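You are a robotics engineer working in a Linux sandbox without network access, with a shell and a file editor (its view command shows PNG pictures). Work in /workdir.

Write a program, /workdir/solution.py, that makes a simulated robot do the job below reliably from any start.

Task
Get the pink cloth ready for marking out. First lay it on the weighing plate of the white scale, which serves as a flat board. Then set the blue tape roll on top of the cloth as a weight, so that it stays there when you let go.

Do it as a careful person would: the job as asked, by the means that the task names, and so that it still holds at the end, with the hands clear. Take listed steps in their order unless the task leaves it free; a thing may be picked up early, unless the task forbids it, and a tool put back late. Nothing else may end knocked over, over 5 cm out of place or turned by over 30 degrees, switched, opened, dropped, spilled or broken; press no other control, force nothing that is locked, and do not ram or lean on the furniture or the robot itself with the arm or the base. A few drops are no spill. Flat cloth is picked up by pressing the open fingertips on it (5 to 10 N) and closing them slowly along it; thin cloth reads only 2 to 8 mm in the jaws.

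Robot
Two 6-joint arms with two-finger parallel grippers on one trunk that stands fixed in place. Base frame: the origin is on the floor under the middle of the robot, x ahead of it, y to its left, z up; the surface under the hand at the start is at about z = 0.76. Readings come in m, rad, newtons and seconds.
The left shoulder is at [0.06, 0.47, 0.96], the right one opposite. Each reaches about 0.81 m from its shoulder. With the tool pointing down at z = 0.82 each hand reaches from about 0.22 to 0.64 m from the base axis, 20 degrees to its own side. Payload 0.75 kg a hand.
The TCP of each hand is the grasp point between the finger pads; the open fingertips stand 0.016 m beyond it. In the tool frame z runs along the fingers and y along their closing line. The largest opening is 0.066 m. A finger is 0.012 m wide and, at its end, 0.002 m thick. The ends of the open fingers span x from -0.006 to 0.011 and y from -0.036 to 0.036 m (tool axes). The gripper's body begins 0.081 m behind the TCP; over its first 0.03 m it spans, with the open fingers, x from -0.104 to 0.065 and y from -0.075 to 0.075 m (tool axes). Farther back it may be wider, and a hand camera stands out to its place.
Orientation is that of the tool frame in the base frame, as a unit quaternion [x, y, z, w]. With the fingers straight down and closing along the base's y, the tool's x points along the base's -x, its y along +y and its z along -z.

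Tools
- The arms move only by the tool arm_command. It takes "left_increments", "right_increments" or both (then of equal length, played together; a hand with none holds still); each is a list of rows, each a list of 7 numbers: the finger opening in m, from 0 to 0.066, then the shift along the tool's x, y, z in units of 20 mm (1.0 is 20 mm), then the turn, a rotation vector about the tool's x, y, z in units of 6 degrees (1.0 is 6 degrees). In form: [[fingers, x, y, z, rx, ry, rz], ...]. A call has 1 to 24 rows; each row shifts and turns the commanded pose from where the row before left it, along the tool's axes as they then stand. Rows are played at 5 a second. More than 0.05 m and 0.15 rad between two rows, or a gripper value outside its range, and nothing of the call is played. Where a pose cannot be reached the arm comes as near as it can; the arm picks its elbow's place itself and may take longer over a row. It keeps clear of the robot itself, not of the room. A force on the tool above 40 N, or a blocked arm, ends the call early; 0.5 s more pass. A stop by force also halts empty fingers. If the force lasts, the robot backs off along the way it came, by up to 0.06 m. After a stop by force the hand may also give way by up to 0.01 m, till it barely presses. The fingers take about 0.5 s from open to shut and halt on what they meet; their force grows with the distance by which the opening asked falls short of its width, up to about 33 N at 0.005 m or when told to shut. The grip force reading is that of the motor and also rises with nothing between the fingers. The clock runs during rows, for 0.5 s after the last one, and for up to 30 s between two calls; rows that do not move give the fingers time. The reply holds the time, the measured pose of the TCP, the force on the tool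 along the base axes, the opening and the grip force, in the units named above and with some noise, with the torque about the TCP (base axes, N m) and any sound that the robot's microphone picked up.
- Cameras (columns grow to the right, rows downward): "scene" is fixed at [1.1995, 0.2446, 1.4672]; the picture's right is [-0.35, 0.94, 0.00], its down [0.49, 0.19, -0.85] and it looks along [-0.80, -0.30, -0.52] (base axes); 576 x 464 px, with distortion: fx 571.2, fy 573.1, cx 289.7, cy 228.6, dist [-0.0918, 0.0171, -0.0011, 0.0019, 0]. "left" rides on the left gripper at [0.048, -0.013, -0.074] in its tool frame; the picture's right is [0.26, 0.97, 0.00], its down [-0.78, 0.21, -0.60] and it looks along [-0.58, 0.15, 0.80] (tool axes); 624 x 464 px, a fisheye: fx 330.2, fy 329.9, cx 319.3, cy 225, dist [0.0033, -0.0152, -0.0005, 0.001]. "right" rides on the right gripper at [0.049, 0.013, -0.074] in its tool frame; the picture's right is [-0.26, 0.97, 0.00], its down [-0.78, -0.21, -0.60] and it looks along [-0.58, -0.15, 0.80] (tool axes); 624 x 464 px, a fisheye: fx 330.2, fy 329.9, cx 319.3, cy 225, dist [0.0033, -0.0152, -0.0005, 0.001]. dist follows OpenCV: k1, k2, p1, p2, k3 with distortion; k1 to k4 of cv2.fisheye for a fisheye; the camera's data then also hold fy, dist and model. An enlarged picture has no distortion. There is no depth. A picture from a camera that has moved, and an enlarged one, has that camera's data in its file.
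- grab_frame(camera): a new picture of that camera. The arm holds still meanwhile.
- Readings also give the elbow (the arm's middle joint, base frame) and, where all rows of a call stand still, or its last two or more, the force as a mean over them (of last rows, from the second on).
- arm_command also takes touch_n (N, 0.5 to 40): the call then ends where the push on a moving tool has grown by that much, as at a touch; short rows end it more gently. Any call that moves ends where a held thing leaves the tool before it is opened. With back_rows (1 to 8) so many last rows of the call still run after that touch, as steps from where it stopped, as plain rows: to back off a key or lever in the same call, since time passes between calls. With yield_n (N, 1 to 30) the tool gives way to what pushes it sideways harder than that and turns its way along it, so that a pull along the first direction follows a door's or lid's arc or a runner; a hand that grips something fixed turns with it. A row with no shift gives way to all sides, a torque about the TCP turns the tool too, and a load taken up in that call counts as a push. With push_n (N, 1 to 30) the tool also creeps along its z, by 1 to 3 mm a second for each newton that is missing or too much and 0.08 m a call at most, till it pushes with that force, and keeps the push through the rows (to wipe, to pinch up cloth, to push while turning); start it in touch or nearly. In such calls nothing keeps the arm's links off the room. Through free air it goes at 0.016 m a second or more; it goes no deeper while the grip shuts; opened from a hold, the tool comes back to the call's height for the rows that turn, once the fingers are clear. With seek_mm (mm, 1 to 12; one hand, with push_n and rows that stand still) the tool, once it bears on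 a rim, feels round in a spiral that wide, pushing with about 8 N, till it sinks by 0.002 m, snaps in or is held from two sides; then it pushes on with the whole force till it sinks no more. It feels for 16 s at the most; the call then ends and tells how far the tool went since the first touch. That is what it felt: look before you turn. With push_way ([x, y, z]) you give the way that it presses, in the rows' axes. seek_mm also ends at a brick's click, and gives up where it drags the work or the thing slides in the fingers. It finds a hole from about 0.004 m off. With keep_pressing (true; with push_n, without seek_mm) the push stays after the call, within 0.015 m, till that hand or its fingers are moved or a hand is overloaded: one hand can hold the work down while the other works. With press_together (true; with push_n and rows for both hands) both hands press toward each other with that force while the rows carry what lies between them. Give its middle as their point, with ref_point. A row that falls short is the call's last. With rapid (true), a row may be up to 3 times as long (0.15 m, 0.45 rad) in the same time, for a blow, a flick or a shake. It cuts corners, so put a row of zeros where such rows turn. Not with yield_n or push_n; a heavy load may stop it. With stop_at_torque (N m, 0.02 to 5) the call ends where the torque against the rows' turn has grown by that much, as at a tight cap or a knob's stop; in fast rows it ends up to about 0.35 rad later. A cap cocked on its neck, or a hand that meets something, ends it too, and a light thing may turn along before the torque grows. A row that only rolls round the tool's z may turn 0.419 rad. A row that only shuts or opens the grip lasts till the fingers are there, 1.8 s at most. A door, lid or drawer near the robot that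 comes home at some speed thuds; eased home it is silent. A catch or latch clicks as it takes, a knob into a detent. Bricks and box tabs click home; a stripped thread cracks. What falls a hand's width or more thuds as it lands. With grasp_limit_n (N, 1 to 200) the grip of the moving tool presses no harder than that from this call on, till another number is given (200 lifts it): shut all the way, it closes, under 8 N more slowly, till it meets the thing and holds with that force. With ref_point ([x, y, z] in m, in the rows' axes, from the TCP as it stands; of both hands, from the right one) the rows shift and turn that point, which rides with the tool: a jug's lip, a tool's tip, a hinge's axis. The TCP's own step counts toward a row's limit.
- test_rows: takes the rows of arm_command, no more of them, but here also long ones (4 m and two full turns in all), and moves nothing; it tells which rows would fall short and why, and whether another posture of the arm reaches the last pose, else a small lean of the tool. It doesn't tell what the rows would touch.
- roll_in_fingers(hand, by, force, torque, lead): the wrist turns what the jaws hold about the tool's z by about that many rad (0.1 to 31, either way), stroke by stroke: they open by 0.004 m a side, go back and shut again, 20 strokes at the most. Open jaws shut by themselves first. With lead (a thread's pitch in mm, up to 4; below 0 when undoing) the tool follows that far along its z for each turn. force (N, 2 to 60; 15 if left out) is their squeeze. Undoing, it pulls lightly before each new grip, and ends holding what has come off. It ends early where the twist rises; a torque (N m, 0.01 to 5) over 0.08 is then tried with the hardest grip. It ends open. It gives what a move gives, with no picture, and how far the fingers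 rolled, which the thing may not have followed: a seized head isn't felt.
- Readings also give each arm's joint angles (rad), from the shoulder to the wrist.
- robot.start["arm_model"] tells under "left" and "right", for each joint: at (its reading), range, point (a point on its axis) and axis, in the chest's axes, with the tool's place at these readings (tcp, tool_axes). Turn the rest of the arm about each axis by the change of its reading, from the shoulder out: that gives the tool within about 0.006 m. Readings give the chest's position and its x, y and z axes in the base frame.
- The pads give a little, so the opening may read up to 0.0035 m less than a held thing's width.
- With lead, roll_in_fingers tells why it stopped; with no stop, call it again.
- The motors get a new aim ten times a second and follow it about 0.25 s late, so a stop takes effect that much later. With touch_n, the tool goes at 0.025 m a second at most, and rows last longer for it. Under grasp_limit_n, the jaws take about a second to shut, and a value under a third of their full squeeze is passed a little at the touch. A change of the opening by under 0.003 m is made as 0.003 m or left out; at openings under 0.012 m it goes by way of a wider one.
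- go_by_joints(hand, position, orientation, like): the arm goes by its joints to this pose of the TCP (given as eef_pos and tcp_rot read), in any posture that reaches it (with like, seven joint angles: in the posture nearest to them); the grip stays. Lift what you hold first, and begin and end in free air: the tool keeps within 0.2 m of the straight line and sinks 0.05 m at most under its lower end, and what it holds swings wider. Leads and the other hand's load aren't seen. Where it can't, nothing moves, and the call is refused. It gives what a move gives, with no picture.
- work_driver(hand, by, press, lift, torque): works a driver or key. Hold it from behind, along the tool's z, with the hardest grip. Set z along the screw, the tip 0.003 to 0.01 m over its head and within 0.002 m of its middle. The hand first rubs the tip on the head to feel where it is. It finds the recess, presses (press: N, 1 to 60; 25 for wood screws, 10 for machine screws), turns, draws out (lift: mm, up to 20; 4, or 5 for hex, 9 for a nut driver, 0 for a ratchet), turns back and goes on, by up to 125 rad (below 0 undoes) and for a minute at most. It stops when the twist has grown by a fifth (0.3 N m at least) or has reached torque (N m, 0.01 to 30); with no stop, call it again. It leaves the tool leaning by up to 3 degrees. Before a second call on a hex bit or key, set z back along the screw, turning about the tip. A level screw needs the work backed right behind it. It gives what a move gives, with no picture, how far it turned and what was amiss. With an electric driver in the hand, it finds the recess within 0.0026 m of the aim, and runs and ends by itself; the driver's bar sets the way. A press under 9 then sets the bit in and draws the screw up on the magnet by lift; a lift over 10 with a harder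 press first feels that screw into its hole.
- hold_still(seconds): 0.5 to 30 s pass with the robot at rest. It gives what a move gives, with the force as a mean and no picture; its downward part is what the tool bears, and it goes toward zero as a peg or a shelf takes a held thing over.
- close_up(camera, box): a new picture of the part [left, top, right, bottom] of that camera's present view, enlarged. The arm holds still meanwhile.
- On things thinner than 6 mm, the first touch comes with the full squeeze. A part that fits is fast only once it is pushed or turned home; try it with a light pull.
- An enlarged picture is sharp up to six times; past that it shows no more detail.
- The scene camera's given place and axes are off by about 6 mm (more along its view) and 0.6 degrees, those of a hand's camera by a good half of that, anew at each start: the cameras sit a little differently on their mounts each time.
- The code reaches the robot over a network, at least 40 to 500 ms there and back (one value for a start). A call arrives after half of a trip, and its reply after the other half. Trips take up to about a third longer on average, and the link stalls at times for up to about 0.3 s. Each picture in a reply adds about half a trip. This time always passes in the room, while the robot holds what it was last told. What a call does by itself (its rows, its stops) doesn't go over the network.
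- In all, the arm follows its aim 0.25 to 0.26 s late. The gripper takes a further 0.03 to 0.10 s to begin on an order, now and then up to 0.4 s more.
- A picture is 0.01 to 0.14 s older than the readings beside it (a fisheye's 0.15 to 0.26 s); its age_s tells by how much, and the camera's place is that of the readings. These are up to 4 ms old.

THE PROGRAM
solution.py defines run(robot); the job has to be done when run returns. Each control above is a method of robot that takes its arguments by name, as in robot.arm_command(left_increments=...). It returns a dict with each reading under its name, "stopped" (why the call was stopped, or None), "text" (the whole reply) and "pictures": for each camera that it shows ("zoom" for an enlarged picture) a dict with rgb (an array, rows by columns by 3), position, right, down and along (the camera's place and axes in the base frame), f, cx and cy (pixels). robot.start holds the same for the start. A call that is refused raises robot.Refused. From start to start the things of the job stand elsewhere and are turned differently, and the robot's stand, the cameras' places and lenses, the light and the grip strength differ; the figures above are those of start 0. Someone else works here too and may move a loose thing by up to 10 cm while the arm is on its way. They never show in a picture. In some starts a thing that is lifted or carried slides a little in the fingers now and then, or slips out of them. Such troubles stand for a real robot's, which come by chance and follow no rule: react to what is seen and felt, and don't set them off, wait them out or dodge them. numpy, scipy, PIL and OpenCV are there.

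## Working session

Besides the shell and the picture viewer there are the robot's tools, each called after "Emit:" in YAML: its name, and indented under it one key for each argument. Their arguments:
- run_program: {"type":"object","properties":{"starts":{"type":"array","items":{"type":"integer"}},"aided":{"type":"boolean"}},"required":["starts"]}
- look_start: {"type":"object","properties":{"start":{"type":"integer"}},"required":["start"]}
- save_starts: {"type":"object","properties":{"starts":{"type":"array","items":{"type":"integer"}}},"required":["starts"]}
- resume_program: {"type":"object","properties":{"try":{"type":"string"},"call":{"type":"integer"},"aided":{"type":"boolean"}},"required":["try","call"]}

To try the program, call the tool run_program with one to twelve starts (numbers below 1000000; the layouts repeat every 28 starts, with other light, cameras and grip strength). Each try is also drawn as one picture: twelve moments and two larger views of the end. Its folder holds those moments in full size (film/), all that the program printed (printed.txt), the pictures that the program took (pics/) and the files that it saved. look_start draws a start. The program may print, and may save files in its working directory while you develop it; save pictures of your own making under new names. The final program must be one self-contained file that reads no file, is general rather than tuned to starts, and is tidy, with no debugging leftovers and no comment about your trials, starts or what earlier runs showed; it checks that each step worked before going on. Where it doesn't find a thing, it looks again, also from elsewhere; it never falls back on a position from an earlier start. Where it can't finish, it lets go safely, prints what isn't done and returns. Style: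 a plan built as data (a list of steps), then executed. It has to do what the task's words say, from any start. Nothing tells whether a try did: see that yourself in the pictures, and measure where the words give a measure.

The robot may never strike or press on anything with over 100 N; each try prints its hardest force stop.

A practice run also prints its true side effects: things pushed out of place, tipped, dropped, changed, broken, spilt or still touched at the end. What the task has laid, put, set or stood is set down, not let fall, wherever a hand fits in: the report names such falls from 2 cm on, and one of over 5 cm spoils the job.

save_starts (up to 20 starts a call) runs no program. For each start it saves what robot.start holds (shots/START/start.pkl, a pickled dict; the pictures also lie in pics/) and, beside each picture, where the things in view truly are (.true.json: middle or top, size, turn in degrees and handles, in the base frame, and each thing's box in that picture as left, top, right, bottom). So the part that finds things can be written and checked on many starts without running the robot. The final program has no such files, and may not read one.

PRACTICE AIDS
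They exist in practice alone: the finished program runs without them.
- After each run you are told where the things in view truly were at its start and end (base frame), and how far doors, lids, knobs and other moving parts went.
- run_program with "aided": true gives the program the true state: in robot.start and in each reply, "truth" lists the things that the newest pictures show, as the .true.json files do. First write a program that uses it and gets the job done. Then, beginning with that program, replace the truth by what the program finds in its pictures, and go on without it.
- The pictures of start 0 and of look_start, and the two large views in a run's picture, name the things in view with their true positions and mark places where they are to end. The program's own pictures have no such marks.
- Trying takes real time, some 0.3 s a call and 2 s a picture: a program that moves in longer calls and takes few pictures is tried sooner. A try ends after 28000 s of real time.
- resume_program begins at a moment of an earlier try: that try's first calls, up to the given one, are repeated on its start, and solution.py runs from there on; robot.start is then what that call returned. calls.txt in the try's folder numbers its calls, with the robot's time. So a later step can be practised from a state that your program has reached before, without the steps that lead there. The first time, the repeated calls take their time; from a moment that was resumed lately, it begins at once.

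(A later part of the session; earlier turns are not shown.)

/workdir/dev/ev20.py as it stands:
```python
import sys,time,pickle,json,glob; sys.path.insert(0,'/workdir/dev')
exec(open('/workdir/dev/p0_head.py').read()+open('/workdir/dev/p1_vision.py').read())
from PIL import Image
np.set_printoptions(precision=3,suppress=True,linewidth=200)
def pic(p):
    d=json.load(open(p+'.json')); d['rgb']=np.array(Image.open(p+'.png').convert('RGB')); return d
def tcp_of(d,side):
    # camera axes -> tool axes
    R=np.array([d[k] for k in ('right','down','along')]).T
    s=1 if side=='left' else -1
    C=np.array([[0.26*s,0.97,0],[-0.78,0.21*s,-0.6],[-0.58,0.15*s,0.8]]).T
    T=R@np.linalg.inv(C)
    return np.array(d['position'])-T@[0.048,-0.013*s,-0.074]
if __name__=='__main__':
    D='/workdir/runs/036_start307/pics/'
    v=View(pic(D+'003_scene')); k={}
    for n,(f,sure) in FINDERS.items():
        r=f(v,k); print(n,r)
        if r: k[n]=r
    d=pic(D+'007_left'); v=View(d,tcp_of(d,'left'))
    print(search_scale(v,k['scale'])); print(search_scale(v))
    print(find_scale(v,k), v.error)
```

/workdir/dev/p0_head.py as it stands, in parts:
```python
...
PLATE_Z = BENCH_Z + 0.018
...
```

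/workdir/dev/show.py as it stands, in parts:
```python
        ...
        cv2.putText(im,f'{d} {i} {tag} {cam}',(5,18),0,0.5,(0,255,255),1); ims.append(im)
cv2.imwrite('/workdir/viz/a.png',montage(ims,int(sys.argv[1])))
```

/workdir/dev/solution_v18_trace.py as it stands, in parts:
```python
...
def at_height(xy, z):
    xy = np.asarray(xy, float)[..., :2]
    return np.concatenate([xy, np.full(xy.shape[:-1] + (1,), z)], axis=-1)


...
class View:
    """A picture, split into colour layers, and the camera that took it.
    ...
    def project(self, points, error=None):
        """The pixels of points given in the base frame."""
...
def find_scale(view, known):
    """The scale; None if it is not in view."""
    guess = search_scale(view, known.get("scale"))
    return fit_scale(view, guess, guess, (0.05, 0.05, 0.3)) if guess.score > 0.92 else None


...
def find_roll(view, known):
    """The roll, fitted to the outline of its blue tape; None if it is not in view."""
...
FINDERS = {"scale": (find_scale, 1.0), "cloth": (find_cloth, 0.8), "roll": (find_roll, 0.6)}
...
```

Emit:
run_program:
  starts: [504,505,506,507,508,509,520,524,527,528,529,531]

```text
start 504: the program ran to its end; ended at 143 s after 106 calls; force stops 0; side effects: none; picture: runs/042_start504/film.png
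truly, at the start (base frame, m): pink cloth middle [0.481, -0.101, 0.778], its own corners [[0.476, -0.095, 0.761], [0.501, -0.119, 0.761], [0.494, -0.095, 0.761], [0.465, -0.088, 0.761]], 31% lying open; kitchen scale pan top [0.418, 0.112, 0.778], turned -90.0 degrees; masking tape middle [0.329, -0.172, 0.772], turned -19.0 degrees; kitchen scale tare button middle [0.314, 0.057, 0.779], slid to -0.0 (shut 0.0, open 0.002); kitchen scale middle [0.4, 0.112, 0.769], turned -90.0 degrees; fan shell middle [0.4, -0.414, 0.797], turned 31.0 degrees; fan shell middle [0.492, -0.398, 0.809], turned -67.0 degrees; fan shell middle [0.529, -0.403, 0.824], turned -71.0 degrees; foam tray middle [0.425, -0.425, 0.785], turned -88.0 degrees
truly, at the end (base frame, m): pink cloth middle [0.423, 0.106, 0.784], its own corners [[0.411, 0.111, 0.796], [0.411, 0.116, 0.784], [0.462, 0.096, 0.779], [0.408, 0.111, 0.786]], 32% lying open; kitchen scale pan top [0.418, 0.112, 0.778], turned -90.0 degrees; masking tape middle [0.408, 0.114, 0.795], turned -61.0 degrees; fan shell middle [0.4, -0.414, 0.797], turned 31.0 degrees; foam tray middle [0.425, -0.425, 0.785], turned -88.0 degrees; fan shell middle [0.492, -0.398, 0.809], turned -67.0 degrees; socket lead middle [0.388, 0.506, 0.783], turned to -80.0 degrees (shut 0.0, open 105.0); wired fan shell middle [0.39, 0.51, 0.777], turned 4.0 degrees; fan shell middle [0.529, -0.403, 0.824], turned -71.0 degrees; charging socket middle [0.414, 0.512, 0.77], turned 4.0 degrees; passed tote middle [0.385, 0.54, 0.79], turned -92.0 degrees; small button middle [0.303, -0.578, 0.785], turned -121.0 degrees; small button middle [0.325, -0.584, 0.787], turned 100.0 degrees; small button middle [0.312, -0.582, 0.784], turned -106.0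 degrees; small button middle [0.327, -0.582, 0.783], turned 53.0 degrees; small button middle [0.317, -0.583, 0.782], turned 1.0 degrees
truly, parts that move: kitchen scale tare button slides from 0 (shut) to 2 (open) mm: -0 at the start, -0 to -0 on the way, -0 at the end; socket lead turns from 0 (shut) to 105 (open) degrees: -80 at the start, -80 to -80 on the way, -80 at the end; socket lead turns from 0 (shut) to 105 (open) degrees: -80 at the start, -80 to -80 on the way, -80 at the end; socket lead turns from 0 (shut) to 105 (open) degrees: -80 at the start, -80 to -80 on the way, -80 at the end
Working so that the cloth lies on the weighing plate.
Working so that the tape roll rests on the cloth.
Done: the cloth lies on the plate with the tape roll on it.

start 505: the program ran to its end; ended at 157 s after 104 calls; force stops 0; side effects: none; picture: runs/042_start505/film.png
truly, at the start (base frame, m): pink cloth middle [0.481, -0.101, 0.778], its own corners [[0.476, -0.095, 0.761], [0.501, -0.119, 0.761], [0.494, -0.095, 0.761], [0.465, -0.088, 0.761]], 31% lying open; kitchen scale pan top [0.378, 0.09, 0.778], turned -90.0 degrees; masking tape middle [0.313, -0.181, 0.772], turned 81.0 degrees; kitchen scale middle [0.36, 0.09, 0.769], turned -90.0 degrees; kitchen scale tare button middle [0.274, 0.035, 0.779], slid to -0.0 (shut 0.0, open 0.002); fan shell middle [0.4, -0.414, 0.797], turned 31.0 degrees; fan shell middle [0.492, -0.398, 0.809], turned -67.0 degrees; foam tray middle [0.425, -0.425, 0.785], turned -88.0 degrees; fan shell middle [0.529, -0.403, 0.824], turned -71.0 degrees; small button middle [0.345, -0.583, 0.782], turned 15.0 degrees; small button middle [0.325, -0.584, 0.787], turned 100.0 degrees; small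 button middle [0.303, -0.578, 0.785], turned -121.0 degrees; small button middle [0.327, -0.582, 0.783], turned 53.0 degrees; small button middle [0.312, -0.582, 0.784], turned -106.0 degrees; small button middle [0.335, -0.585, 0.781], turned -62.0 degrees; small button middle [0.317, -0.583, 0.782], turned 1.0 degrees
truly, at the end (base frame, m): pink cloth middle [0.372, 0.071, 0.781], its own corners [[0.371, 0.077, 0.784], [0.368, 0.071, 0.779], [0.367, 0.083, 0.779], [0.364, 0.075, 0.779]], 40% lying open; kitchen scale pan top [0.378, 0.09, 0.778], turned -90.0 degrees; masking tape middle [0.37, 0.075, 0.794], turned 20.0 degrees; fan shell middle [0.4, -0.414, 0.797], turned 31.0 degrees; foam tray middle [0.425, -0.425, 0.785], turned -88.0 degrees; fan shell middle [0.492, -0.398, 0.809], turned -67.0 degrees; fan shell middle [0.529, -0.403, 0.824], turned -71.0 degrees; wired fan shell middle [0.39, 0.51, 0.777], turned 4.0 degrees; small button middle [0.303, -0.578, 0.785], turned -121.0 degrees; small button middle [0.325, -0.584, 0.787], turned 100.0 degrees; small button middle [0.312, -0.582, 0.784], turned -106.0 degrees; passed tote middle [0.385, 0.54, 0.79], turned -92.0 degrees; small button middle [0.327, -0.582, 0.783], turned 53.0 degrees; small button middle [0.317, -0.583, 0.782], turned 1.0 degrees; small button middle [0.345, -0.583, 0.782], turned 15.0 degrees; small button middle [0.335, -0.585, 0.781], turned -62.0 degrees
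truly, parts that move: kitchen scale tare button slides from 0 (shut) to 2 (open) mm: -0 at the start, -0 to -0 on the way, -0 at the end; socket lead turns from 0 (shut) to 105 (open) degrees: -80 at the start, -80 to -80 on the way, -80 at the end; socket lead turns from 0 (shut) to 105 (open) degrees: -80 at the start, -80 to -80 on the way, -80 at the end; socket lead turns from 0 (shut) to 105 (open) degrees: -80 at the start, -80 to -80 on the way, -80 at the end
Working so that the cloth lies on the weighing plate.
Working so that the tape roll rests on the cloth.
Done: the cloth lies on the plate with the tape roll on it.

start 506: the program ran to its end; ended at 258 s after 173 calls; force stops 0; side effects: none; picture: runs/042_start506/film.png
truly, at the start (base frame, m): pink cloth middle [0.481, -0.051, 0.778], its own corners [[0.476, -0.045, 0.761], [0.501, -0.069, 0.761], [0.494, -0.045, 0.761], [0.465, -0.038, 0.761]], 31% lying open; kitchen scale pan top [0.418, 0.151, 0.778], turned -90.0 degrees; masking tape middle [0.319, -0.084, 0.772], turned -46.0 degrees; kitchen scale middle [0.4, 0.151, 0.769], turned -90.0 degrees; kitchen scale tare button middle [0.314, 0.096, 0.779], slid to -0.0 (shut 0.0, open 0.002); fan shell middle [0.4, -0.364, 0.797], turned 31.0 degrees; fan shell middle [0.492, -0.348, 0.809], turned -67.0 degrees; fan shell middle [0.529, -0.353, 0.824], turned -71.0 degrees; foam tray middle [0.425, -0.375, 0.785], turned -88.0 degrees; socket lead middle [0.388, 0.556, 0.783], turned to -80.0 degrees (shut 0.0, open 105.0)
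truly, at the end (base frame, m): pink cloth middle [0.418, 0.16, 0.783], its own corners [[0.451, 0.071, 0.779], [0.505, 0.168, 0.787], [0.456, 0.151, 0.788], [0.417, 0.14, 0.779]], 41% lying open; kitchen scale pan top [0.418, 0.151, 0.778], turned -90.0 degrees; masking tape middle [0.429, 0.146, 0.794], turned -50.0 degrees; fan shell middle [0.4, -0.364, 0.797], turned 31.0 degrees; foam tray middle [0.425, -0.375, 0.785], turned -88.0 degrees; fan shell middle [0.492, -0.348, 0.809], turned -67.0 degrees; small button middle [0.303, -0.528, 0.785], turned -121.0 degrees; small button middle [0.325, -0.534, 0.787], turned 100.0 degrees; small button middle [0.312, -0.532, 0.784], turned -106.0 degrees; small button middle [0.327, -0.532, 0.783], turned 53.0 degrees; small button middle [0.317, -0.533, 0.782], turned 1.0 degrees; small button middle [0.345, -0.533, 0.782], turned 15.0 degrees; small button middle [0.342, -0.543, 0.789], turned -38.0 degrees; small button middle [0.298, -0.54, 0.784], turned -45.0 degrees; small button middle [0.302, -0.536, 0.78], turned -13.0 degrees; small button middle [0.335, -0.535, 0.781], turned -62.0 degrees
truly, parts that move: kitchen scale tare button slides from 0 (shut) to 2 (open) mm: -0 at the start, -0 to -0 on the way, -0 at the end; socket lead turns from 0 (shut) to 105 (open) degrees: -80 at the start, -80 to -80 on the way, -80 at the end; socket lead turns from 0 (shut) to 105 (open) degrees: -80 at the start, -80 to -80 on the way, -80 at the end; socket lead turns from 0 (shut) to 105 (open) degrees: -80 at the start, -80 to -80 on the way, -80 at the end
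Working so that the cloth lies on the weighing plate.
Setback: the cloth is not in the fingers
Working so that the cloth lies on the weighing plate.
Working so that the cloth lies on the weighing plate.
Working so that the tape roll rests on the cloth.
Done: the cloth lies on the plate with the tape roll on it.

start 507: the program ran to its end; ended at 140 s after 103 calls; force stops 0; side effects: none; picture: runs/042_start507/film.png
truly, at the start (base frame, m): pink cloth middle [0.431, -0.001, 0.778], its own corners [[0.426, 0.005, 0.761], [0.451, -0.019, 0.761], [0.444, 0.005, 0.761], [0.415, 0.012, 0.761]], 31% lying open; kitchen scale pan top [0.331, 0.19, 0.778], turned -90.0 degrees; masking tape middle [0.288, -0.056, 0.772], turned -53.0 degrees; kitchen scale middle [0.313, 0.19, 0.769], turned -90.0 degrees; kitchen scale tare button middle [0.227, 0.135, 0.779], slid to -0.0 (shut 0.0, open 0.002); fan shell middle [0.442, -0.298, 0.809], turned -67.0 degrees; fan shell middle [0.479, -0.303, 0.824], turned -71.0 degrees; fan shell middle [0.35, -0.314, 0.797], turned 31.0 degrees; foam tray middle [0.375, -0.325, 0.785], turned -88.0 degrees
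truly, at the end (base frame, m): pink cloth middle [0.329, 0.187, 0.783], its own corners [[0.328, 0.205, 0.781], [0.384, 0.132, 0.781], [0.325, 0.188, 0.78], [0.307, 0.18, 0.779]], 41% lying open; kitchen scale pan top [0.331, 0.19, 0.778], turned -90.0 degrees; masking tape middle [0.336, 0.192, 0.795], turned -47.0 degrees; fan shell middle [0.35, -0.314, 0.797], turned 31.0 degrees; foam tray middle [0.375, -0.325, 0.785], turned -88.0 degrees; small button middle [0.275, -0.484, 0.787], turned 100.0 degrees; small button middle [0.295, -0.483, 0.782], turned 15.0 degrees; small button middle [0.292, -0.493, 0.789], turned -38.0 degrees; small button middle [0.277, -0.482, 0.783], turned 53.0 degrees; small button middle [0.253, -0.478, 0.785], turned -121.0 degrees; fan shell middle [0.442, -0.298, 0.809], turned -67.0 degrees; small button middle [0.262, -0.482, 0.784], turned -106.0 degrees; small button middle [0.285, -0.485, 0.781], turned -62.0 degrees; small button middle [0.267, -0.483, 0.782], turned 1.0 degrees; small button middle [0.303, -0.488, 0.782], turned 32.0 degrees; fan shell middle [0.479, -0.303, 0.824], turned -71.0 degrees
truly, parts that move: kitchen scale tare button slides from 0 (shut) to 2 (open) mm: -0 at the start, -0 to -0 on the way, -0 at the end; socket lead turns from 0 (shut) to 105 (open) degrees: -80 at the start, -80 to -80 on the way, -80 at the end; socket lead turns from 0 (shut) to 105 (open) degrees: -80 at the start, -80 to -80 on the way, -80 at the end
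Working so that the cloth lies on the weighing plate.
Working so that the tape roll rests on the cloth.
Done: the cloth lies on the plate with the tape roll on it.

start 508: the program ran to its end; ended at 179 s after 128 calls; force stops 0; side effects: none; picture: runs/042_start508/film.png
truly, at the start (base frame, m): pink cloth middle [0.531, -0.201, 0.778], its own corners [[0.526, -0.195, 0.761], [0.551, -0.219, 0.761], [0.544, -0.195, 0.761], [0.515, -0.188, 0.761]], 31% lying open; kitchen scale pan top [0.483, -0.01, 0.778], turned -90.0 degrees; masking tape middle [0.395, -0.249, 0.772], turned 18.0 degrees; kitchen scale tare button middle [0.379, -0.065, 0.779], slid to -0.0 (shut 0.0, open 0.002); kitchen scale middle [0.465, -0.01, 0.769], turned -90.0 degrees; fan shell middle [0.451, -0.514, 0.797], turned 31.0 degrees; fan shell middle [0.542, -0.498, 0.809], turned -67.0 degrees; fan shell middle [0.579, -0.503, 0.824], turned -71.0 degrees; foam tray middle [0.475, -0.525, 0.785], turned -88.0 degrees; small button middle [0.354, -0.678, 0.785], turned -121.0 degrees; small button middle [0.395, -0.682, 0.782], turned 15.0 degrees; small button middle [0.375, -0.684, 0.787], turned 100.0 degrees; small button middle [0.377, -0.682, 0.783], turned 53.0 degrees; small button middle [0.362, -0.682, 0.784], turned -106.0 degrees; small button middle [0.386, -0.685, 0.781], turned -62.0 degrees; small button middle [0.367, -0.683, 0.782], turned 1.0 degrees
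truly, at the end (base frame, m): pink cloth middle [0.482, -0.007, 0.783], its own corners [[0.479, -0.012, 0.779], [0.476, 0.001, 0.785], [0.509, 0.003, 0.779], [0.466, -0.007, 0.779]], 35% lying open; kitchen scale pan top [0.483, -0.01, 0.778], turned -90.0 degrees; masking tape middle [0.499, -0.02, 0.795], turned 64.0 degrees; socket lead middle [0.438, 0.406, 0.783], turned to -80.0 degrees (shut 0.0, open 105.0); wired fan shell middle [0.44, 0.41, 0.777], turned 4.0 degrees; passed tote middle [0.435, 0.44, 0.79], turned -92.0 degrees; socket lead middle [0.438, 0.484, 0.783], turned to -80.0 degrees (shut 0.0, open 105.0); wired fan shell middle [0.44, 0.485, 0.777], turned -2.0 degrees; fan shell middle [0.451, -0.514, 0.797], turned 31.0 degrees; foam tray middle [0.475, -0.525, 0.785], turned -88.0 degrees; fan shell middle [0.542, -0.498, 0.809], turned -67.0 degrees; fan shell middle [0.579, -0.503, 0.824], turned -71.0 degrees; kitchen scale tare button middle [0.379, -0.065, 0.779], slid to -0.0 (shut 0.0, open 0.002); small button middle [0.354, -0.678, 0.785], turned -121.0 degrees; small button middle [0.362, -0.682, 0.784], turned -106.0 degrees; small button middle [0.375, -0.684, 0.787], turned 100.0 degrees
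truly, parts that move: kitchen scale tare button slides from 0 (shut) to 2 (open) mm: -0 at the start, -0 to -0 on the way, -0 at the end; socket lead turns from 0 (shut) to 105 (open) degrees: -80 at the start, -80 to -80 on the way, -80 at the end; socket lead turns from 0 (shut) to 105 (open) degrees: -80 at the start, -80 to -80 on the way, -80 at the end
Working so that the cloth lies on the weighing plate.
Working so that the tape roll rests on the cloth.
Setback: stopped in row 5 (right hand): the held thing left the tool; the commanded pose is now the measured one
Working so that the tape roll rests on the cloth.
Done: the cloth lies on the plate with the tape roll on it.

start 509: the program ran to its end; ended at 182 s after 107 calls; force stops 0; side effects: none; picture: runs/042_start509/film.png
truly, at the start (base frame, m): pink cloth middle [0.431, -0.001, 0.778], its own corners [[0.426, 0.005, 0.761], [0.451, -0.019, 0.761], [0.444, 0.005, 0.761], [0.415, 0.012, 0.761]], 31% lying open; kitchen scale pan top [0.345, 0.19, 0.778], turned -90.0 degrees; masking tape middle [0.257, -0.111, 0.772], turned -8.0 degrees; fan shell middle [0.442, -0.298, 0.809], turned -67.0 degrees; fan shell middle [0.479, -0.303, 0.824], turned -71.0 degrees; fan shell middle [0.35, -0.314, 0.797], turned 31.0 degrees; kitchen scale middle [0.327, 0.19, 0.769], turned -90.0 degrees; foam tray middle [0.375, -0.325, 0.785], turned -88.0 degrees; kitchen scale tare button middle [0.241, 0.135, 0.779], slid to -0.0 (shut 0.0, open 0.002); small button middle [0.295, -0.483, 0.782], turned 15.0 degrees; small button middle [0.303, -0.488, 0.782], turned 32.0 degrees; small button middle [0.277, -0.482, 0.783], turned 53.0 degrees; small button middle [0.275,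 -0.484, 0.787], turned 100.0 degrees; small button middle [0.285, -0.485, 0.781], turned -62.0 degrees; small button middle [0.292, -0.493, 0.789], turned -38.0 degrees; small button middle [0.253, -0.478, 0.785], turned -121.0 degrees
truly, at the end (base frame, m): pink cloth middle [0.342, 0.194, 0.783], its own corners [[0.344, 0.204, 0.78], [0.403, 0.124, 0.785], [0.33, 0.198, 0.779], [0.34, 0.215, 0.782]], 41% lying open; kitchen scale pan top [0.345, 0.19, 0.778], turned -90.0 degrees; masking tape middle [0.35, 0.195, 0.795], turned -11.0 degrees; fan shell middle [0.35, -0.314, 0.797], turned 31.0 degrees; foam tray middle [0.375, -0.325, 0.785], turned -88.0 degrees; small button middle [0.275, -0.484, 0.787], turned 100.0 degrees; small button middle [0.292, -0.493, 0.789], turned -38.0 degrees; small button middle [0.295, -0.483, 0.782], turned 15.0 degrees; fan shell middle [0.442, -0.298, 0.809], turned -67.0 degrees; small button middle [0.277, -0.482, 0.783], turned 53.0 degrees; small button middle [0.253, -0.478, 0.785], turned -121.0 degrees; small button middle [0.262, -0.482, 0.784], turned -106.0 degrees; small button middle [0.285, -0.485, 0.781], turned -62.0 degrees; small button middle [0.267, -0.483, 0.782], turned 1.0 degrees; small button middle [0.303, -0.488, 0.782], turned 32.0 degrees; fan shell middle [0.479, -0.303, 0.824], turned -71.0 degrees
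truly, parts that move: kitchen scale tare button slides from 0 (shut) to 2 (open) mm: -0 at the start, -0 to -0 on the way, -0 at the end; socket lead turns from 0 (shut) to 105 (open) degrees: -80 at the start, -80 to -80 on the way, -80 at the end; socket lead turns from 0 (shut) to 105 (open) degrees: -80 at the start, -80 to -80 on the way, -80 at the end
Working so that the cloth lies on the weighing plate.
Working so that the tape roll rests on the cloth.
Done: the cloth lies on the plate with the tape roll on it.

start 520: the program ran to its end; ended at 175 s after 102 calls; force stops 0; side effects: none; picture: runs/042_start520/film.png
truly, at the start (base frame, m): pink cloth middle [0.431, -0.101, 0.778], its own corners [[0.426, -0.095, 0.761], [0.451, -0.119, 0.761], [0.444, -0.095, 0.761], [0.415, -0.088, 0.761]], 31% lying open; kitchen scale pan top [0.335, 0.09, 0.778], turned -90.0 degrees; masking tape middle [0.251, -0.184, 0.772], turned 100.0 degrees; kitchen scale tare button middle [0.231, 0.035, 0.779], slid to -0.0 (shut 0.0, open 0.002); kitchen scale middle [0.317, 0.09, 0.769], turned -90.0 degrees; fan shell middle [0.35, -0.414, 0.797], turned 31.0 degrees; fan shell middle [0.442, -0.398, 0.809], turned -67.0 degrees; fan shell middle [0.479, -0.403, 0.824], turned -71.0 degrees; foam tray middle [0.375, -0.425, 0.785], turned -88.0 degrees
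truly, at the end (base frame, m): pink cloth middle [0.338, 0.086, 0.782], its own corners [[0.334, 0.089, 0.787], [0.337, 0.082, 0.782], [0.339, 0.092, 0.78], [0.332, 0.09, 0.785]], 34% lying open; kitchen scale pan top [0.335, 0.09, 0.778], turned -90.0 degrees; masking tape middle [0.326, 0.079, 0.795], turned 50.0 degrees; fan shell middle [0.35, -0.414, 0.797], turned 31.0 degrees; foam tray middle [0.375, -0.425, 0.785], turned -88.0 degrees; fan shell middle [0.442, -0.398, 0.809], turned -67.0 degrees; fan shell middle [0.479, -0.403, 0.824], turned -71.0 degrees; socket lead middle [0.338, 0.506, 0.783], turned to -80.0 degrees (shut 0.0, open 105.0); wired fan shell middle [0.34, 0.51, 0.777], turned 4.0 degrees; charging socket middle [0.364, 0.512, 0.77], turned 4.0 degrees; passed tote middle [0.335, 0.54, 0.79], turned -92.0 degrees; small button middle [0.275, -0.584, 0.787], turned 100.0 degrees; small button middle [0.253, -0.578, 0.785], turned -121.0 degrees; small button middle [0.295, -0.583, 0.782], turned 15.0 degrees; small button middle [0.277, -0.582, 0.783], turned 53.0 degrees; small button middle [0.262, -0.582, 0.784], turned -106.0 degrees
truly, parts that move: kitchen scale tare button slides from 0 (shut) to 2 (open) mm: -0 at the start, -0 to -0 on the way, -0 at the end; socket lead turns from 0 (shut) to 105 (open) degrees: -80 at the start, -80 to -80 on the way, -80 at the end; socket lead turns from 0 (shut) to 105 (open) degrees: -80 at the start, -80 to -80 on the way, -80 at the end; socket lead turns from 0 (shut) to 105 (open) degrees: -80 at the start, -80 to -80 on the way, -80 at the end
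Working so that the cloth lies on the weighing plate.
Working so that the tape roll rests on the cloth.
Done: the cloth lies on the plate with the tape roll on it.

start 524: the program ran to its end; ended at 216 s after 145 calls; force stops 0; side effects: none; picture: runs/042_start524/film.png
truly, at the start (base frame, m): pink cloth middle [0.431, -0.051, 0.778], its own corners [[0.426, -0.045, 0.761], [0.451, -0.069, 0.761], [0.444, -0.045, 0.761], [0.415, -0.038, 0.761]], 31% lying open; kitchen scale pan top [0.344, 0.14, 0.778], turned -90.0 degrees; masking tape middle [0.256, -0.125, 0.772], turned 11.0 degrees; kitchen scale middle [0.326, 0.14, 0.769], turned -90.0 degrees; fan shell middle [0.479, -0.353, 0.824], turned -71.0 degrees; fan shell middle [0.442, -0.348, 0.809], turned -67.0 degrees; kitchen scale tare button middle [0.24, 0.085, 0.779], slid to -0.0 (shut 0.0, open 0.002); fan shell middle [0.35, -0.364, 0.797], turned 31.0 degrees; foam tray middle [0.375, -0.375, 0.785], turned -88.0 degrees; small button middle [0.295, -0.533, 0.782], turned 15.0 degrees; small button middle [0.275, -0.534, 0.787], turned 100.0 degrees; small button middle [0.277, -0.532, 0.783], turned 53.0 degrees; small button middle [0.303, -0.538, 0.782], turned 32.0 degrees; small button middle [0.285, -0.535, 0.781], turned -62.0 degrees; small button middle [0.292, -0.543, 0.789], turned -38.0 degrees; small button middle [0.253, -0.528, 0.785], turned -121.0 degrees
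truly, at the end (base frame, m): pink cloth middle [0.355, 0.149, 0.782], its own corners [[0.361, 0.154, 0.78], [0.421, 0.049, 0.784], [0.347, 0.157, 0.779], [0.344, 0.174, 0.779]], 53% lying open; kitchen scale pan top [0.344, 0.14, 0.778], turned -90.0 degrees; masking tape middle [0.357, 0.151, 0.794], turned -36.0 degrees; fan shell middle [0.35, -0.364, 0.797], turned 31.0 degrees; foam tray middle [0.375, -0.375, 0.785], turned -88.0 degrees; fan shell middle [0.442, -0.348, 0.809], turned -67.0 degrees; fan shell middle [0.479, -0.353, 0.824], turned -71.0 degrees; small button middle [0.275, -0.534, 0.787], turned 100.0 degrees; small button middle [0.253, -0.528, 0.785], turned -121.0 degrees; small button middle [0.295, -0.533, 0.782], turned 15.0 degrees; small button middle [0.277, -0.532, 0.783], turned 53.0 degrees; small button middle [0.262, -0.532, 0.784], turned -106.0 degrees; small button middle [0.292, -0.543, 0.789], turned -38.0 degrees; small button middle [0.285, -0.535, 0.781], turned -62.0 degrees; small button middle [0.267, -0.533, 0.782], turned 1.0 degrees; small button middle [0.303, -0.538, 0.782], turned 32.0 degrees
truly, parts that move: kitchen scale tare button slides from 0 (shut) to 2 (open) mm: -0 at the start, -0 to -0 on the way, -0 at the end; socket lead turns from 0 (shut) to 105 (open) degrees: -80 at the start, -80 to -80 on the way, -80 at the end; socket lead turns from 0 (shut) to 105 (open) degrees: -80 at the start, -80 to -80 on the way, -80 at the end; socket lead turns from 0 (shut) to 105 (open) degrees: -80 at the start, -80 to -80 on the way, -80 at the end
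Working so that the cloth lies on the weighing plate.
Working so that the tape roll rests on the cloth.
Working so that the tape roll rests on the cloth.
Done: the cloth lies on the plate with the tape roll on it.

start 527: the program ran to its end; ended at 133 s after 105 calls; force stops 0; side effects: none; picture: runs/042_start527/film.png
truly, at the start (base frame, m): pink cloth middle [0.431, -0.101, 0.778], its own corners [[0.426, -0.095, 0.761], [0.451, -0.119, 0.761], [0.444, -0.095, 0.761], [0.415, -0.088, 0.761]], 31% lying open; kitchen scale pan top [0.368, 0.105, 0.778], turned -90.0 degrees; masking tape middle [0.285, -0.055, 0.772], turned 92.0 degrees; kitchen scale middle [0.35, 0.105, 0.769], turned -90.0 degrees; kitchen scale tare button middle [0.264, 0.05, 0.779], slid to -0.0 (shut 0.0, open 0.002); fan shell middle [0.442, -0.398, 0.809], turned -67.0 degrees; fan shell middle [0.35, -0.414, 0.797], turned 31.0 degrees; fan shell middle [0.479, -0.403, 0.824], turned -71.0 degrees; foam tray middle [0.375, -0.425, 0.785], turned -88.0 degrees
truly, at the end (base frame, m): pink cloth middle [0.374, 0.105, 0.783], its own corners [[0.372, 0.105, 0.784], [0.377, 0.118, 0.779], [0.375, 0.127, 0.779], [0.37, 0.102, 0.782]], 36% lying open; kitchen scale pan top [0.368, 0.105, 0.778], turned -90.0 degrees; masking tape middle [0.372, 0.117, 0.794], turned 104.0 degrees; fan shell middle [0.35, -0.414, 0.797], turned 31.0 degrees; foam tray middle [0.375, -0.425, 0.785], turned -88.0 degrees; fan shell middle [0.442, -0.398, 0.809], turned -67.0 degrees; fan shell middle [0.479, -0.403, 0.824], turned -71.0 degrees; socket lead middle [0.338, 0.506, 0.783], turned to -80.0 degrees (shut 0.0, open 105.0); wired fan shell middle [0.34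, 0.51, 0.777], turned 4.0 degrees; charging socket middle [0.364, 0.512, 0.77], turned 4.0 degrees; passed tote middle [0.335, 0.54, 0.79], turned -92.0 degrees; small button middle [0.275, -0.584, 0.787], turned 100.0 degrees; small button middle [0.253, -0.578, 0.785], turned -121.0 degrees; small button middle [0.295, -0.583, 0.782], turned 15.0 degrees; small button middle [0.277, -0.582, 0.783], turned 53.0 degrees; small button middle [0.262, -0.582, 0.784], turned -106.0 degrees
truly, parts that move: kitchen scale tare button slides from 0 (shut) to 2 (open) mm: -0 at the start, -0 to -0 on the way, -0 at the end; socket lead turns from 0 (shut) to 105 (open) degrees: -80 at the start, -80 to -80 on the way, -80 at the end; socket lead turns from 0 (shut) to 105 (open) degrees: -80 at the start, -80 to -80 on the way, -80 at the end; socket lead turns from 0 (shut) to 105 (open) degrees: -80 at the start, -80 to -80 on the way, -80 at the end
Working so that the cloth lies on the weighing plate.
Working so that the tape roll rests on the cloth.
Done: the cloth lies on the plate with the tape roll on it.

start 528: the program ran to its end; ended at 177 s after 119 calls; force stops 0; side effects: none; picture: runs/042_start528/film.png
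truly, at the start (base frame, m): pink cloth middle [0.431, -0.151, 0.778], its own corners [[0.426, -0.145, 0.761], [0.451, -0.169, 0.761], [0.444, -0.145, 0.761], [0.415, -0.138, 0.761]], 31% lying open; kitchen scale pan top [0.347, 0.04, 0.778], turned -90.0 degrees; masking tape middle [0.296, -0.213, 0.772], turned 154.0 degrees; kitchen scale tare button middle [0.243, -0.015, 0.779], slid to -0.0 (shut 0.0, open 0.002); kitchen scale middle [0.329, 0.04, 0.769], turned -90.0 degrees; fan shell middle [0.35, -0.464, 0.797], turned 31.0 degrees; fan shell middle [0.442, -0.448, 0.809], turned -67.0 degrees; fan shell middle [0.479, -0.453, 0.824], turned -71.0 degrees; foam tray middle [0.375, -0.475, 0.785], turned -88.0 degrees
truly, at the end (base frame, m): pink cloth middle [0.342, 0.039, 0.783], its own corners [[0.334, 0.039, 0.782], [0.339, 0.042, 0.779], [0.388, 0.056, 0.779], [0.337, 0.041, 0.779]], 39% lying open; kitchen scale pan top [0.347, 0.04, 0.778], turned -90.0 degrees; masking tape middle [0.348, 0.041, 0.795], turned -148.0 degrees; fan shell middle [0.35, -0.464, 0.797], turned 31.0 degrees; socket lead middle [0.338, 0.456, 0.783], turned to -80.0 degrees (shut 0.0, open 105.0); wired fan shell middle [0.34, 0.46, 0.777], turned 4.0 degrees; fan shell middle [0.442, -0.448, 0.809], turned -67.0 degrees; foam tray middle [0.375, -0.475, 0.785], turned -88.0 degrees; charging socket middle [0.364, 0.462, 0.77], turned 4.0 degrees; passed tote middle [0.335, 0.49, 0.79], turned -92.0 degrees; fan shell middle [0.479, -0.453, 0.824], turned -71.0 degrees; socket lead middle [0.338, 0.534, 0.783], turned to -80.0 degrees (shut 0.0, open 105.0); wired fan shell middle [0.34, 0.535, 0.777], turned -2.0 degrees; small button middle [0.253, -0.628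, 0.785], turned -121.0 degrees; small button middle [0.275, -0.634, 0.787], turned 100.0 degrees; small button middle [0.295, -0.633, 0.782], turned 15.0 degrees
truly, parts that move: kitchen scale tare button slides from 0 (shut) to 2 (open) mm: -0 at the start, -0 to -0 on the way, -0 at the end; socket lead turns from 0 (shut) to 105 (open) degrees: -80 at the start, -80 to -80 on the way, -80 at the end; socket lead turns from 0 (shut) to 105 (open) degrees: -80 at the start, -80 to -80 on the way, -80 at the end; socket lead turns from 0 (shut) to 105 (open) degrees: -80 at the start, -80 to -80 on the way, -80 at the end
Working so that the cloth lies on the weighing plate.
Working so that the tape roll rests on the cloth.
Setback: a finger met something before it was astride the roll
Working so that the tape roll rests on the cloth.
Done: the cloth lies on the plate with the tape roll on it.

start 529: the program ran to its end; ended at 145 s after 100 calls; force stops 0; side effects: none; picture: runs/042_start529/film.png
truly, at the start (base frame, m): pink cloth middle [0.481, -0.151, 0.778], its own corners [[0.476, -0.145, 0.761], [0.501, -0.169, 0.761], [0.494, -0.145, 0.761], [0.465, -0.138, 0.761]], 31% lying open; kitchen scale pan top [0.418, 0.024, 0.778], turned -90.0 degrees; masking tape middle [0.326, -0.153, 0.772], turned 79.0 degrees; fan shell middle [0.529, -0.453, 0.824], turned -71.0 degrees; fan shell middle [0.492, -0.448, 0.809], turned -67.0 degrees; fan shell middle [0.401, -0.464, 0.797], turned 31.0 degrees; kitchen scale middle [0.4, 0.024, 0.769], turned -90.0 degrees; kitchen scale tare button middle [0.314, -0.031, 0.779], slid to -0.0 (shut 0.0, open 0.002); foam tray middle [0.425, -0.475, 0.785], turned -88.0 degrees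; small button middle [0.345, -0.632, 0.782], turned 15.0 degrees; small button middle [0.353, -0.638, 0.782], turned 32.0 degrees; small button middle [0.325, -0.634, 0.787], turned 100.0 degrees; small button middle [0.342, -0.643, 0.789], turned -38.0 degrees; small button middle [0.327, -0.632, 0.783], turned 53.0 degrees; small button middle [0.336, -0.635, 0.781], turned -62.0 degrees; small button middle [0.312, -0.632, 0.784], turned -106.0 degrees
truly, at the end (base frame, m): pink cloth middle [0.419, 0.013, 0.782], its own corners [[0.418, 0.015, 0.783], [0.418, 0.008, 0.779], [0.434, 0.03, 0.784], [0.415, 0.016, 0.779]], 42% lying open; kitchen scale pan top [0.418, 0.024, 0.778], turned -90.0 degrees; masking tape middle [0.417, 0.008, 0.795], turned 29.0 degrees; fan shell middle [0.401, -0.464, 0.797], turned 31.0 degrees; socket lead middle [0.388, 0.456, 0.783], turned to -80.0 degrees (shut 0.0, open 105.0); wired fan shell middle [0.39, 0.46, 0.777], turned 4.0 degrees; passed tote middle [0.385, 0.49, 0.79], turned -92.0 degrees; foam tray middle [0.425, -0.475, 0.785], turned -88.0 degrees; fan shell middle [0.492, -0.448, 0.809], turned -67.0 degrees; socket lead middle [0.388, 0.534, 0.783], turned to -80.0 degrees (shut 0.0, open 105.0); fan shell middle [0.529, -0.453, 0.824], turned -71.0 degrees; wired fan shell middle [0.39, 0.535, 0.777], turned -2.0 degrees; small button middle [0.304, -0.628, 0.785], turned -121.0 degrees; small button middle [0.325, -0.634, 0.787], turned 100.0 degrees; small button middle [0.312, -0.632, 0.784], turned -106.0 degrees; small button middle [0.327, -0.632, 0.783], turned 53.0 degrees
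truly, parts that move: kitchen scale tare button slides from 0 (shut) to 2 (open) mm: -0 at the start, -0 to -0 on the way, -0 at the end; socket lead turns from 0 (shut) to 105 (open) degrees: -80 at the start, -80 to -80 on the way, -80 at the end; socket lead turns from 0 (shut) to 105 (open) degrees: -80 at the start, -80 to -80 on the way, -80 at the end; socket lead turns from 0 (shut) to 105 (open) degrees: -80 at the start, -80 to -80 on the way, -80 at the end
Working so that the cloth lies on the weighing plate.
Working so that the tape roll rests on the cloth.
Done: the cloth lies on the plate with the tape roll on it.

start 531: the program ran to its end; ended at 141 s after 106 calls; force stops 0; side effects: none; picture: runs/042_start531/film.png
truly, at the start (base frame, m): pink cloth middle [0.481, -0.101, 0.778], its own corners [[0.476, -0.095, 0.761], [0.501, -0.119, 0.761], [0.494, -0.095, 0.761], [0.465, -0.088, 0.761]], 31% lying open; kitchen scale pan top [0.395, 0.09, 0.778], turned -90.0 degrees; masking tape middle [0.318, -0.18, 0.772], turned -119.0 degrees; kitchen scale middle [0.377, 0.09, 0.769], turned -90.0 degrees; kitchen scale tare button middle [0.291, 0.035, 0.779], slid to -0.0 (shut 0.0, open 0.002); fan shell middle [0.4, -0.414, 0.797], turned 31.0 degrees; fan shell middle [0.492, -0.398, 0.809], turned -67.0 degrees; foam tray middle [0.425, -0.425, 0.785], turned -88.0 degrees; fan shell middle [0.529, -0.403, 0.824], turned -71.0 degrees
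truly, at the end (base frame, m): pink cloth middle [0.388, 0.087, 0.783], its own corners [[0.386, 0.086, 0.785], [0.383, 0.097, 0.779], [0.378, 0.12, 0.779], [0.378, 0.092, 0.783]], 35% lying open; kitchen scale pan top [0.395, 0.09, 0.778], turned -90.0 degrees; masking tape middle [0.377, 0.096, 0.795], turned -173.0 degrees; fan shell middle [0.4, -0.414, 0.797], turned 31.0 degrees; foam tray middle [0.425, -0.425, 0.785], turned -88.0 degrees; socket lead middle [0.388, 0.506, 0.783], turned to -80.0 degrees (shut 0.0, open 105.0); fan shell middle [0.492, -0.398, 0.809], turned -67.0 degrees; wired fan shell middle [0.39, 0.51, 0.777], turned 4.0 degrees; fan shell middle [0.529, -0.403, 0.824], turned -71.0 degrees; small button middle [0.411, 0.498, 0.768], turned 4.0 degrees; charging socket middle [0.414, 0.512, 0.77], turned 4.0 degrees; passed tote middle [0.385, 0.54, 0.79], turned -92.0 degrees; small button middle [0.303, -0.578, 0.785], turned -121.0 degrees; small button middle [0.325, -0.584, 0.787], turned 100.0 degrees; small button middle [0.312, -0.582, 0.784], turned -106.0 degrees; small button middle [0.327, -0.582, 0.783], turned 53.0 degrees
truly, parts that move: kitchen scale tare button slides from 0 (shut) to 2 (open) mm: -0 at the start, -0 to -0 on the way, -0 at the end; socket lead turns from 0 (shut) to 105 (open) degrees: -80 at the start, -80 to -80 on the way, -80 at the end; socket lead turns from 0 (shut) to 105 (open) degrees: -80 at the start, -80 to -80 on the way, -80 at the end; socket lead turns from 0 (shut) to 105 (open) degrees: -80 at the start, -80 to -80 on the way, -80 at the end; socket lead turns from 0 (shut) to 105 (open) degrees: -0 at the start, -0 to -0 on the way, -0 at the end; socket lead turns from 0 (shut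) to 105 (open) degrees: -0 at the start, -0 to -0 on the way, -0 at the end
Working so that the cloth lies on the weighing plate.
Working so that the tape roll rests on the cloth.
Done: the cloth lies on the plate with the tape roll on it.
```

```bash
cd /workdir && cat > dev/ends.py <<'EOF'
import sys,glob; sys.path.insert(0,'/workdir/dev')
from ev20 import *
ims=[]
for D in sorted(sum([glob.glob(a) for a in sys.argv[1:]],[])):
    p=sorted(glob.glob(D+'/pics/*.png'))[-1][:-4]; d=pic(p)
    v=View(d,tcp_of(d,p.split('_')[-1])); s=find_scale(v,{}); r=find_roll(v,{'scale':s} if s else {})
    c=v.project(at_height(r.middle,PLATE_Z+0.01)).astype(int)
    im=cv2.copyMakeBorder(d['rgb'][:,:,::-1],120,120,120,120,cv2.BORDER_CONSTANT)[c[1]:c[1]+240,c[0]:c[0]+240]
    im=cv2.resize(im,(320,320),interpolation=cv2.INTER_CUBIC); cv2.putText(im,D.split('start')[-1],(5,25),0,0.8,(0,0,255),2); ims.append(im)
while len(ims)%4: ims.append(ims[0]*0)
cv2.imwrite('/workdir/viz/a.png',np.vstack([np.hstack(ims[i:i+4]) for i in range(0,len(ims),4)]))
EOF
python3 dev/ends.py 'runs/042_*'
```

```text
(no output)
```

View /workdir/viz/a.png

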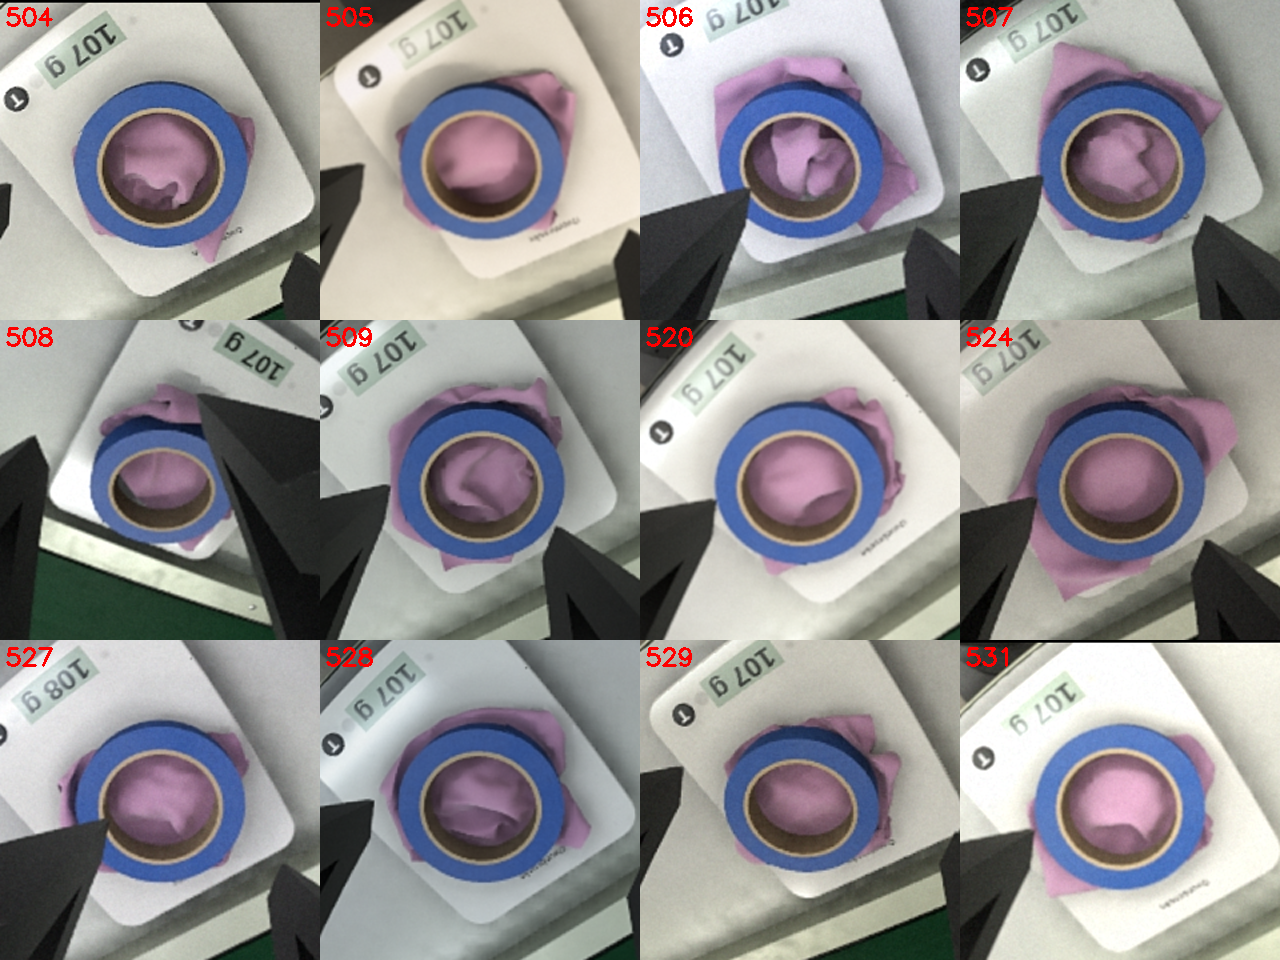

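```bash
cd /workdir && cat > dev/track.py <<'EOF'
import sys,glob; sys.path.insert(0,'/workdir/dev')
from ev20 import *
for D in sys.argv[1:]:
    k={}; print(D)
    for p in sorted(glob.glob(D+'/pics/*_scene.png'))[1:]:
        v=View(pic(p[:-4])); o=p[-13:-10]
        for n,(f,sure) in FINDERS.items():
            r=f(v,k)
            if r: k[n]=r; o+=f' {n} {r.middle} {r.score:.1f}'
        print('  ',o)
EOF
python3 dev/track.py runs/042_start528 runs/042_start508 runs/042_start506
```

```text
runs/042_start528
   003 scale [0.333 0.045] 1.6 cloth [ 0.438 -0.149] 1.0 roll [ 0.299 -0.212] 1.0
   046 scale [0.333 0.045] 1.5 cloth [0.363 0.062] 0.5
   058 scale [0.333 0.045] 1.9 cloth [0.35  0.042] 1.0 roll [ 0.299 -0.212] 1.0
   081 scale [0.333 0.045] 1.9 cloth [0.35  0.041] 1.0 roll [ 0.363 -0.227] 1.0
   118 scale [0.333 0.045] 1.4 cloth [0.328 0.035] 0.5
   138 scale [0.333 0.045] 1.8 cloth [0.334 0.034] 1.0 roll [0.352 0.046] 1.0
runs/042_start508
   003 scale [ 0.464 -0.011] 1.6 cloth [ 0.522 -0.204] 1.0 roll [ 0.396 -0.25 ] 1.0
   045 cloth [ 0.48  -0.006] 0.8 roll [ 0.397 -0.25 ] 1.0
   058 scale [ 0.464 -0.011] 1.8 cloth [ 0.496 -0.014] 1.0 roll [ 0.396 -0.25 ] 1.0
   091 scale [ 0.464 -0.011] 1.9 cloth [ 0.496 -0.014] 1.0 roll [ 0.397 -0.256] 1.0
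   126 scale [ 0.461 -0.011] 1.4 cloth [ 0.494 -0.012] 1.0 roll [ 0.494 -0.022] 0.7
   146 scale [ 0.464 -0.011] 1.8 cloth [ 0.502 -0.017] 1.0 roll [ 0.499 -0.021] 1.0
runs/042_start506
   003 scale [0.41  0.153] 1.4 cloth [ 0.484 -0.049] 1.0 roll [ 0.329 -0.08 ] 1.0
   047 scale [0.41  0.152] 1.7 cloth [ 0.46 -0.04] 1.0 roll [ 0.329 -0.08 ] 1.0
   090 scale [0.41  0.152] 1.5 cloth [0.439 0.108] 1.0 roll [ 0.329 -0.08 ] 1.0
   102 scale [0.41  0.151] 1.6 cloth [0.434 0.094] 1.0 roll [ 0.329 -0.08 ] 1.0
   131 scale [0.41  0.153] 1.2 cloth [0.424 0.152] 0.8 roll [ 0.329 -0.08 ] 1.0
   142 scale [0.41  0.152] 1.7 cloth [0.448 0.145] 1.0 roll [ 0.329 -0.08 ] 1.0
   177 scale [0.41  0.153] 1.4 cloth [0.445 0.148] 1.0 roll [0.403 0.161] 0.8
   197 scale [0.41  0.152] 1.6 cloth [0.461 0.144] 1.0 roll [0.434 0.149] 1.0
```

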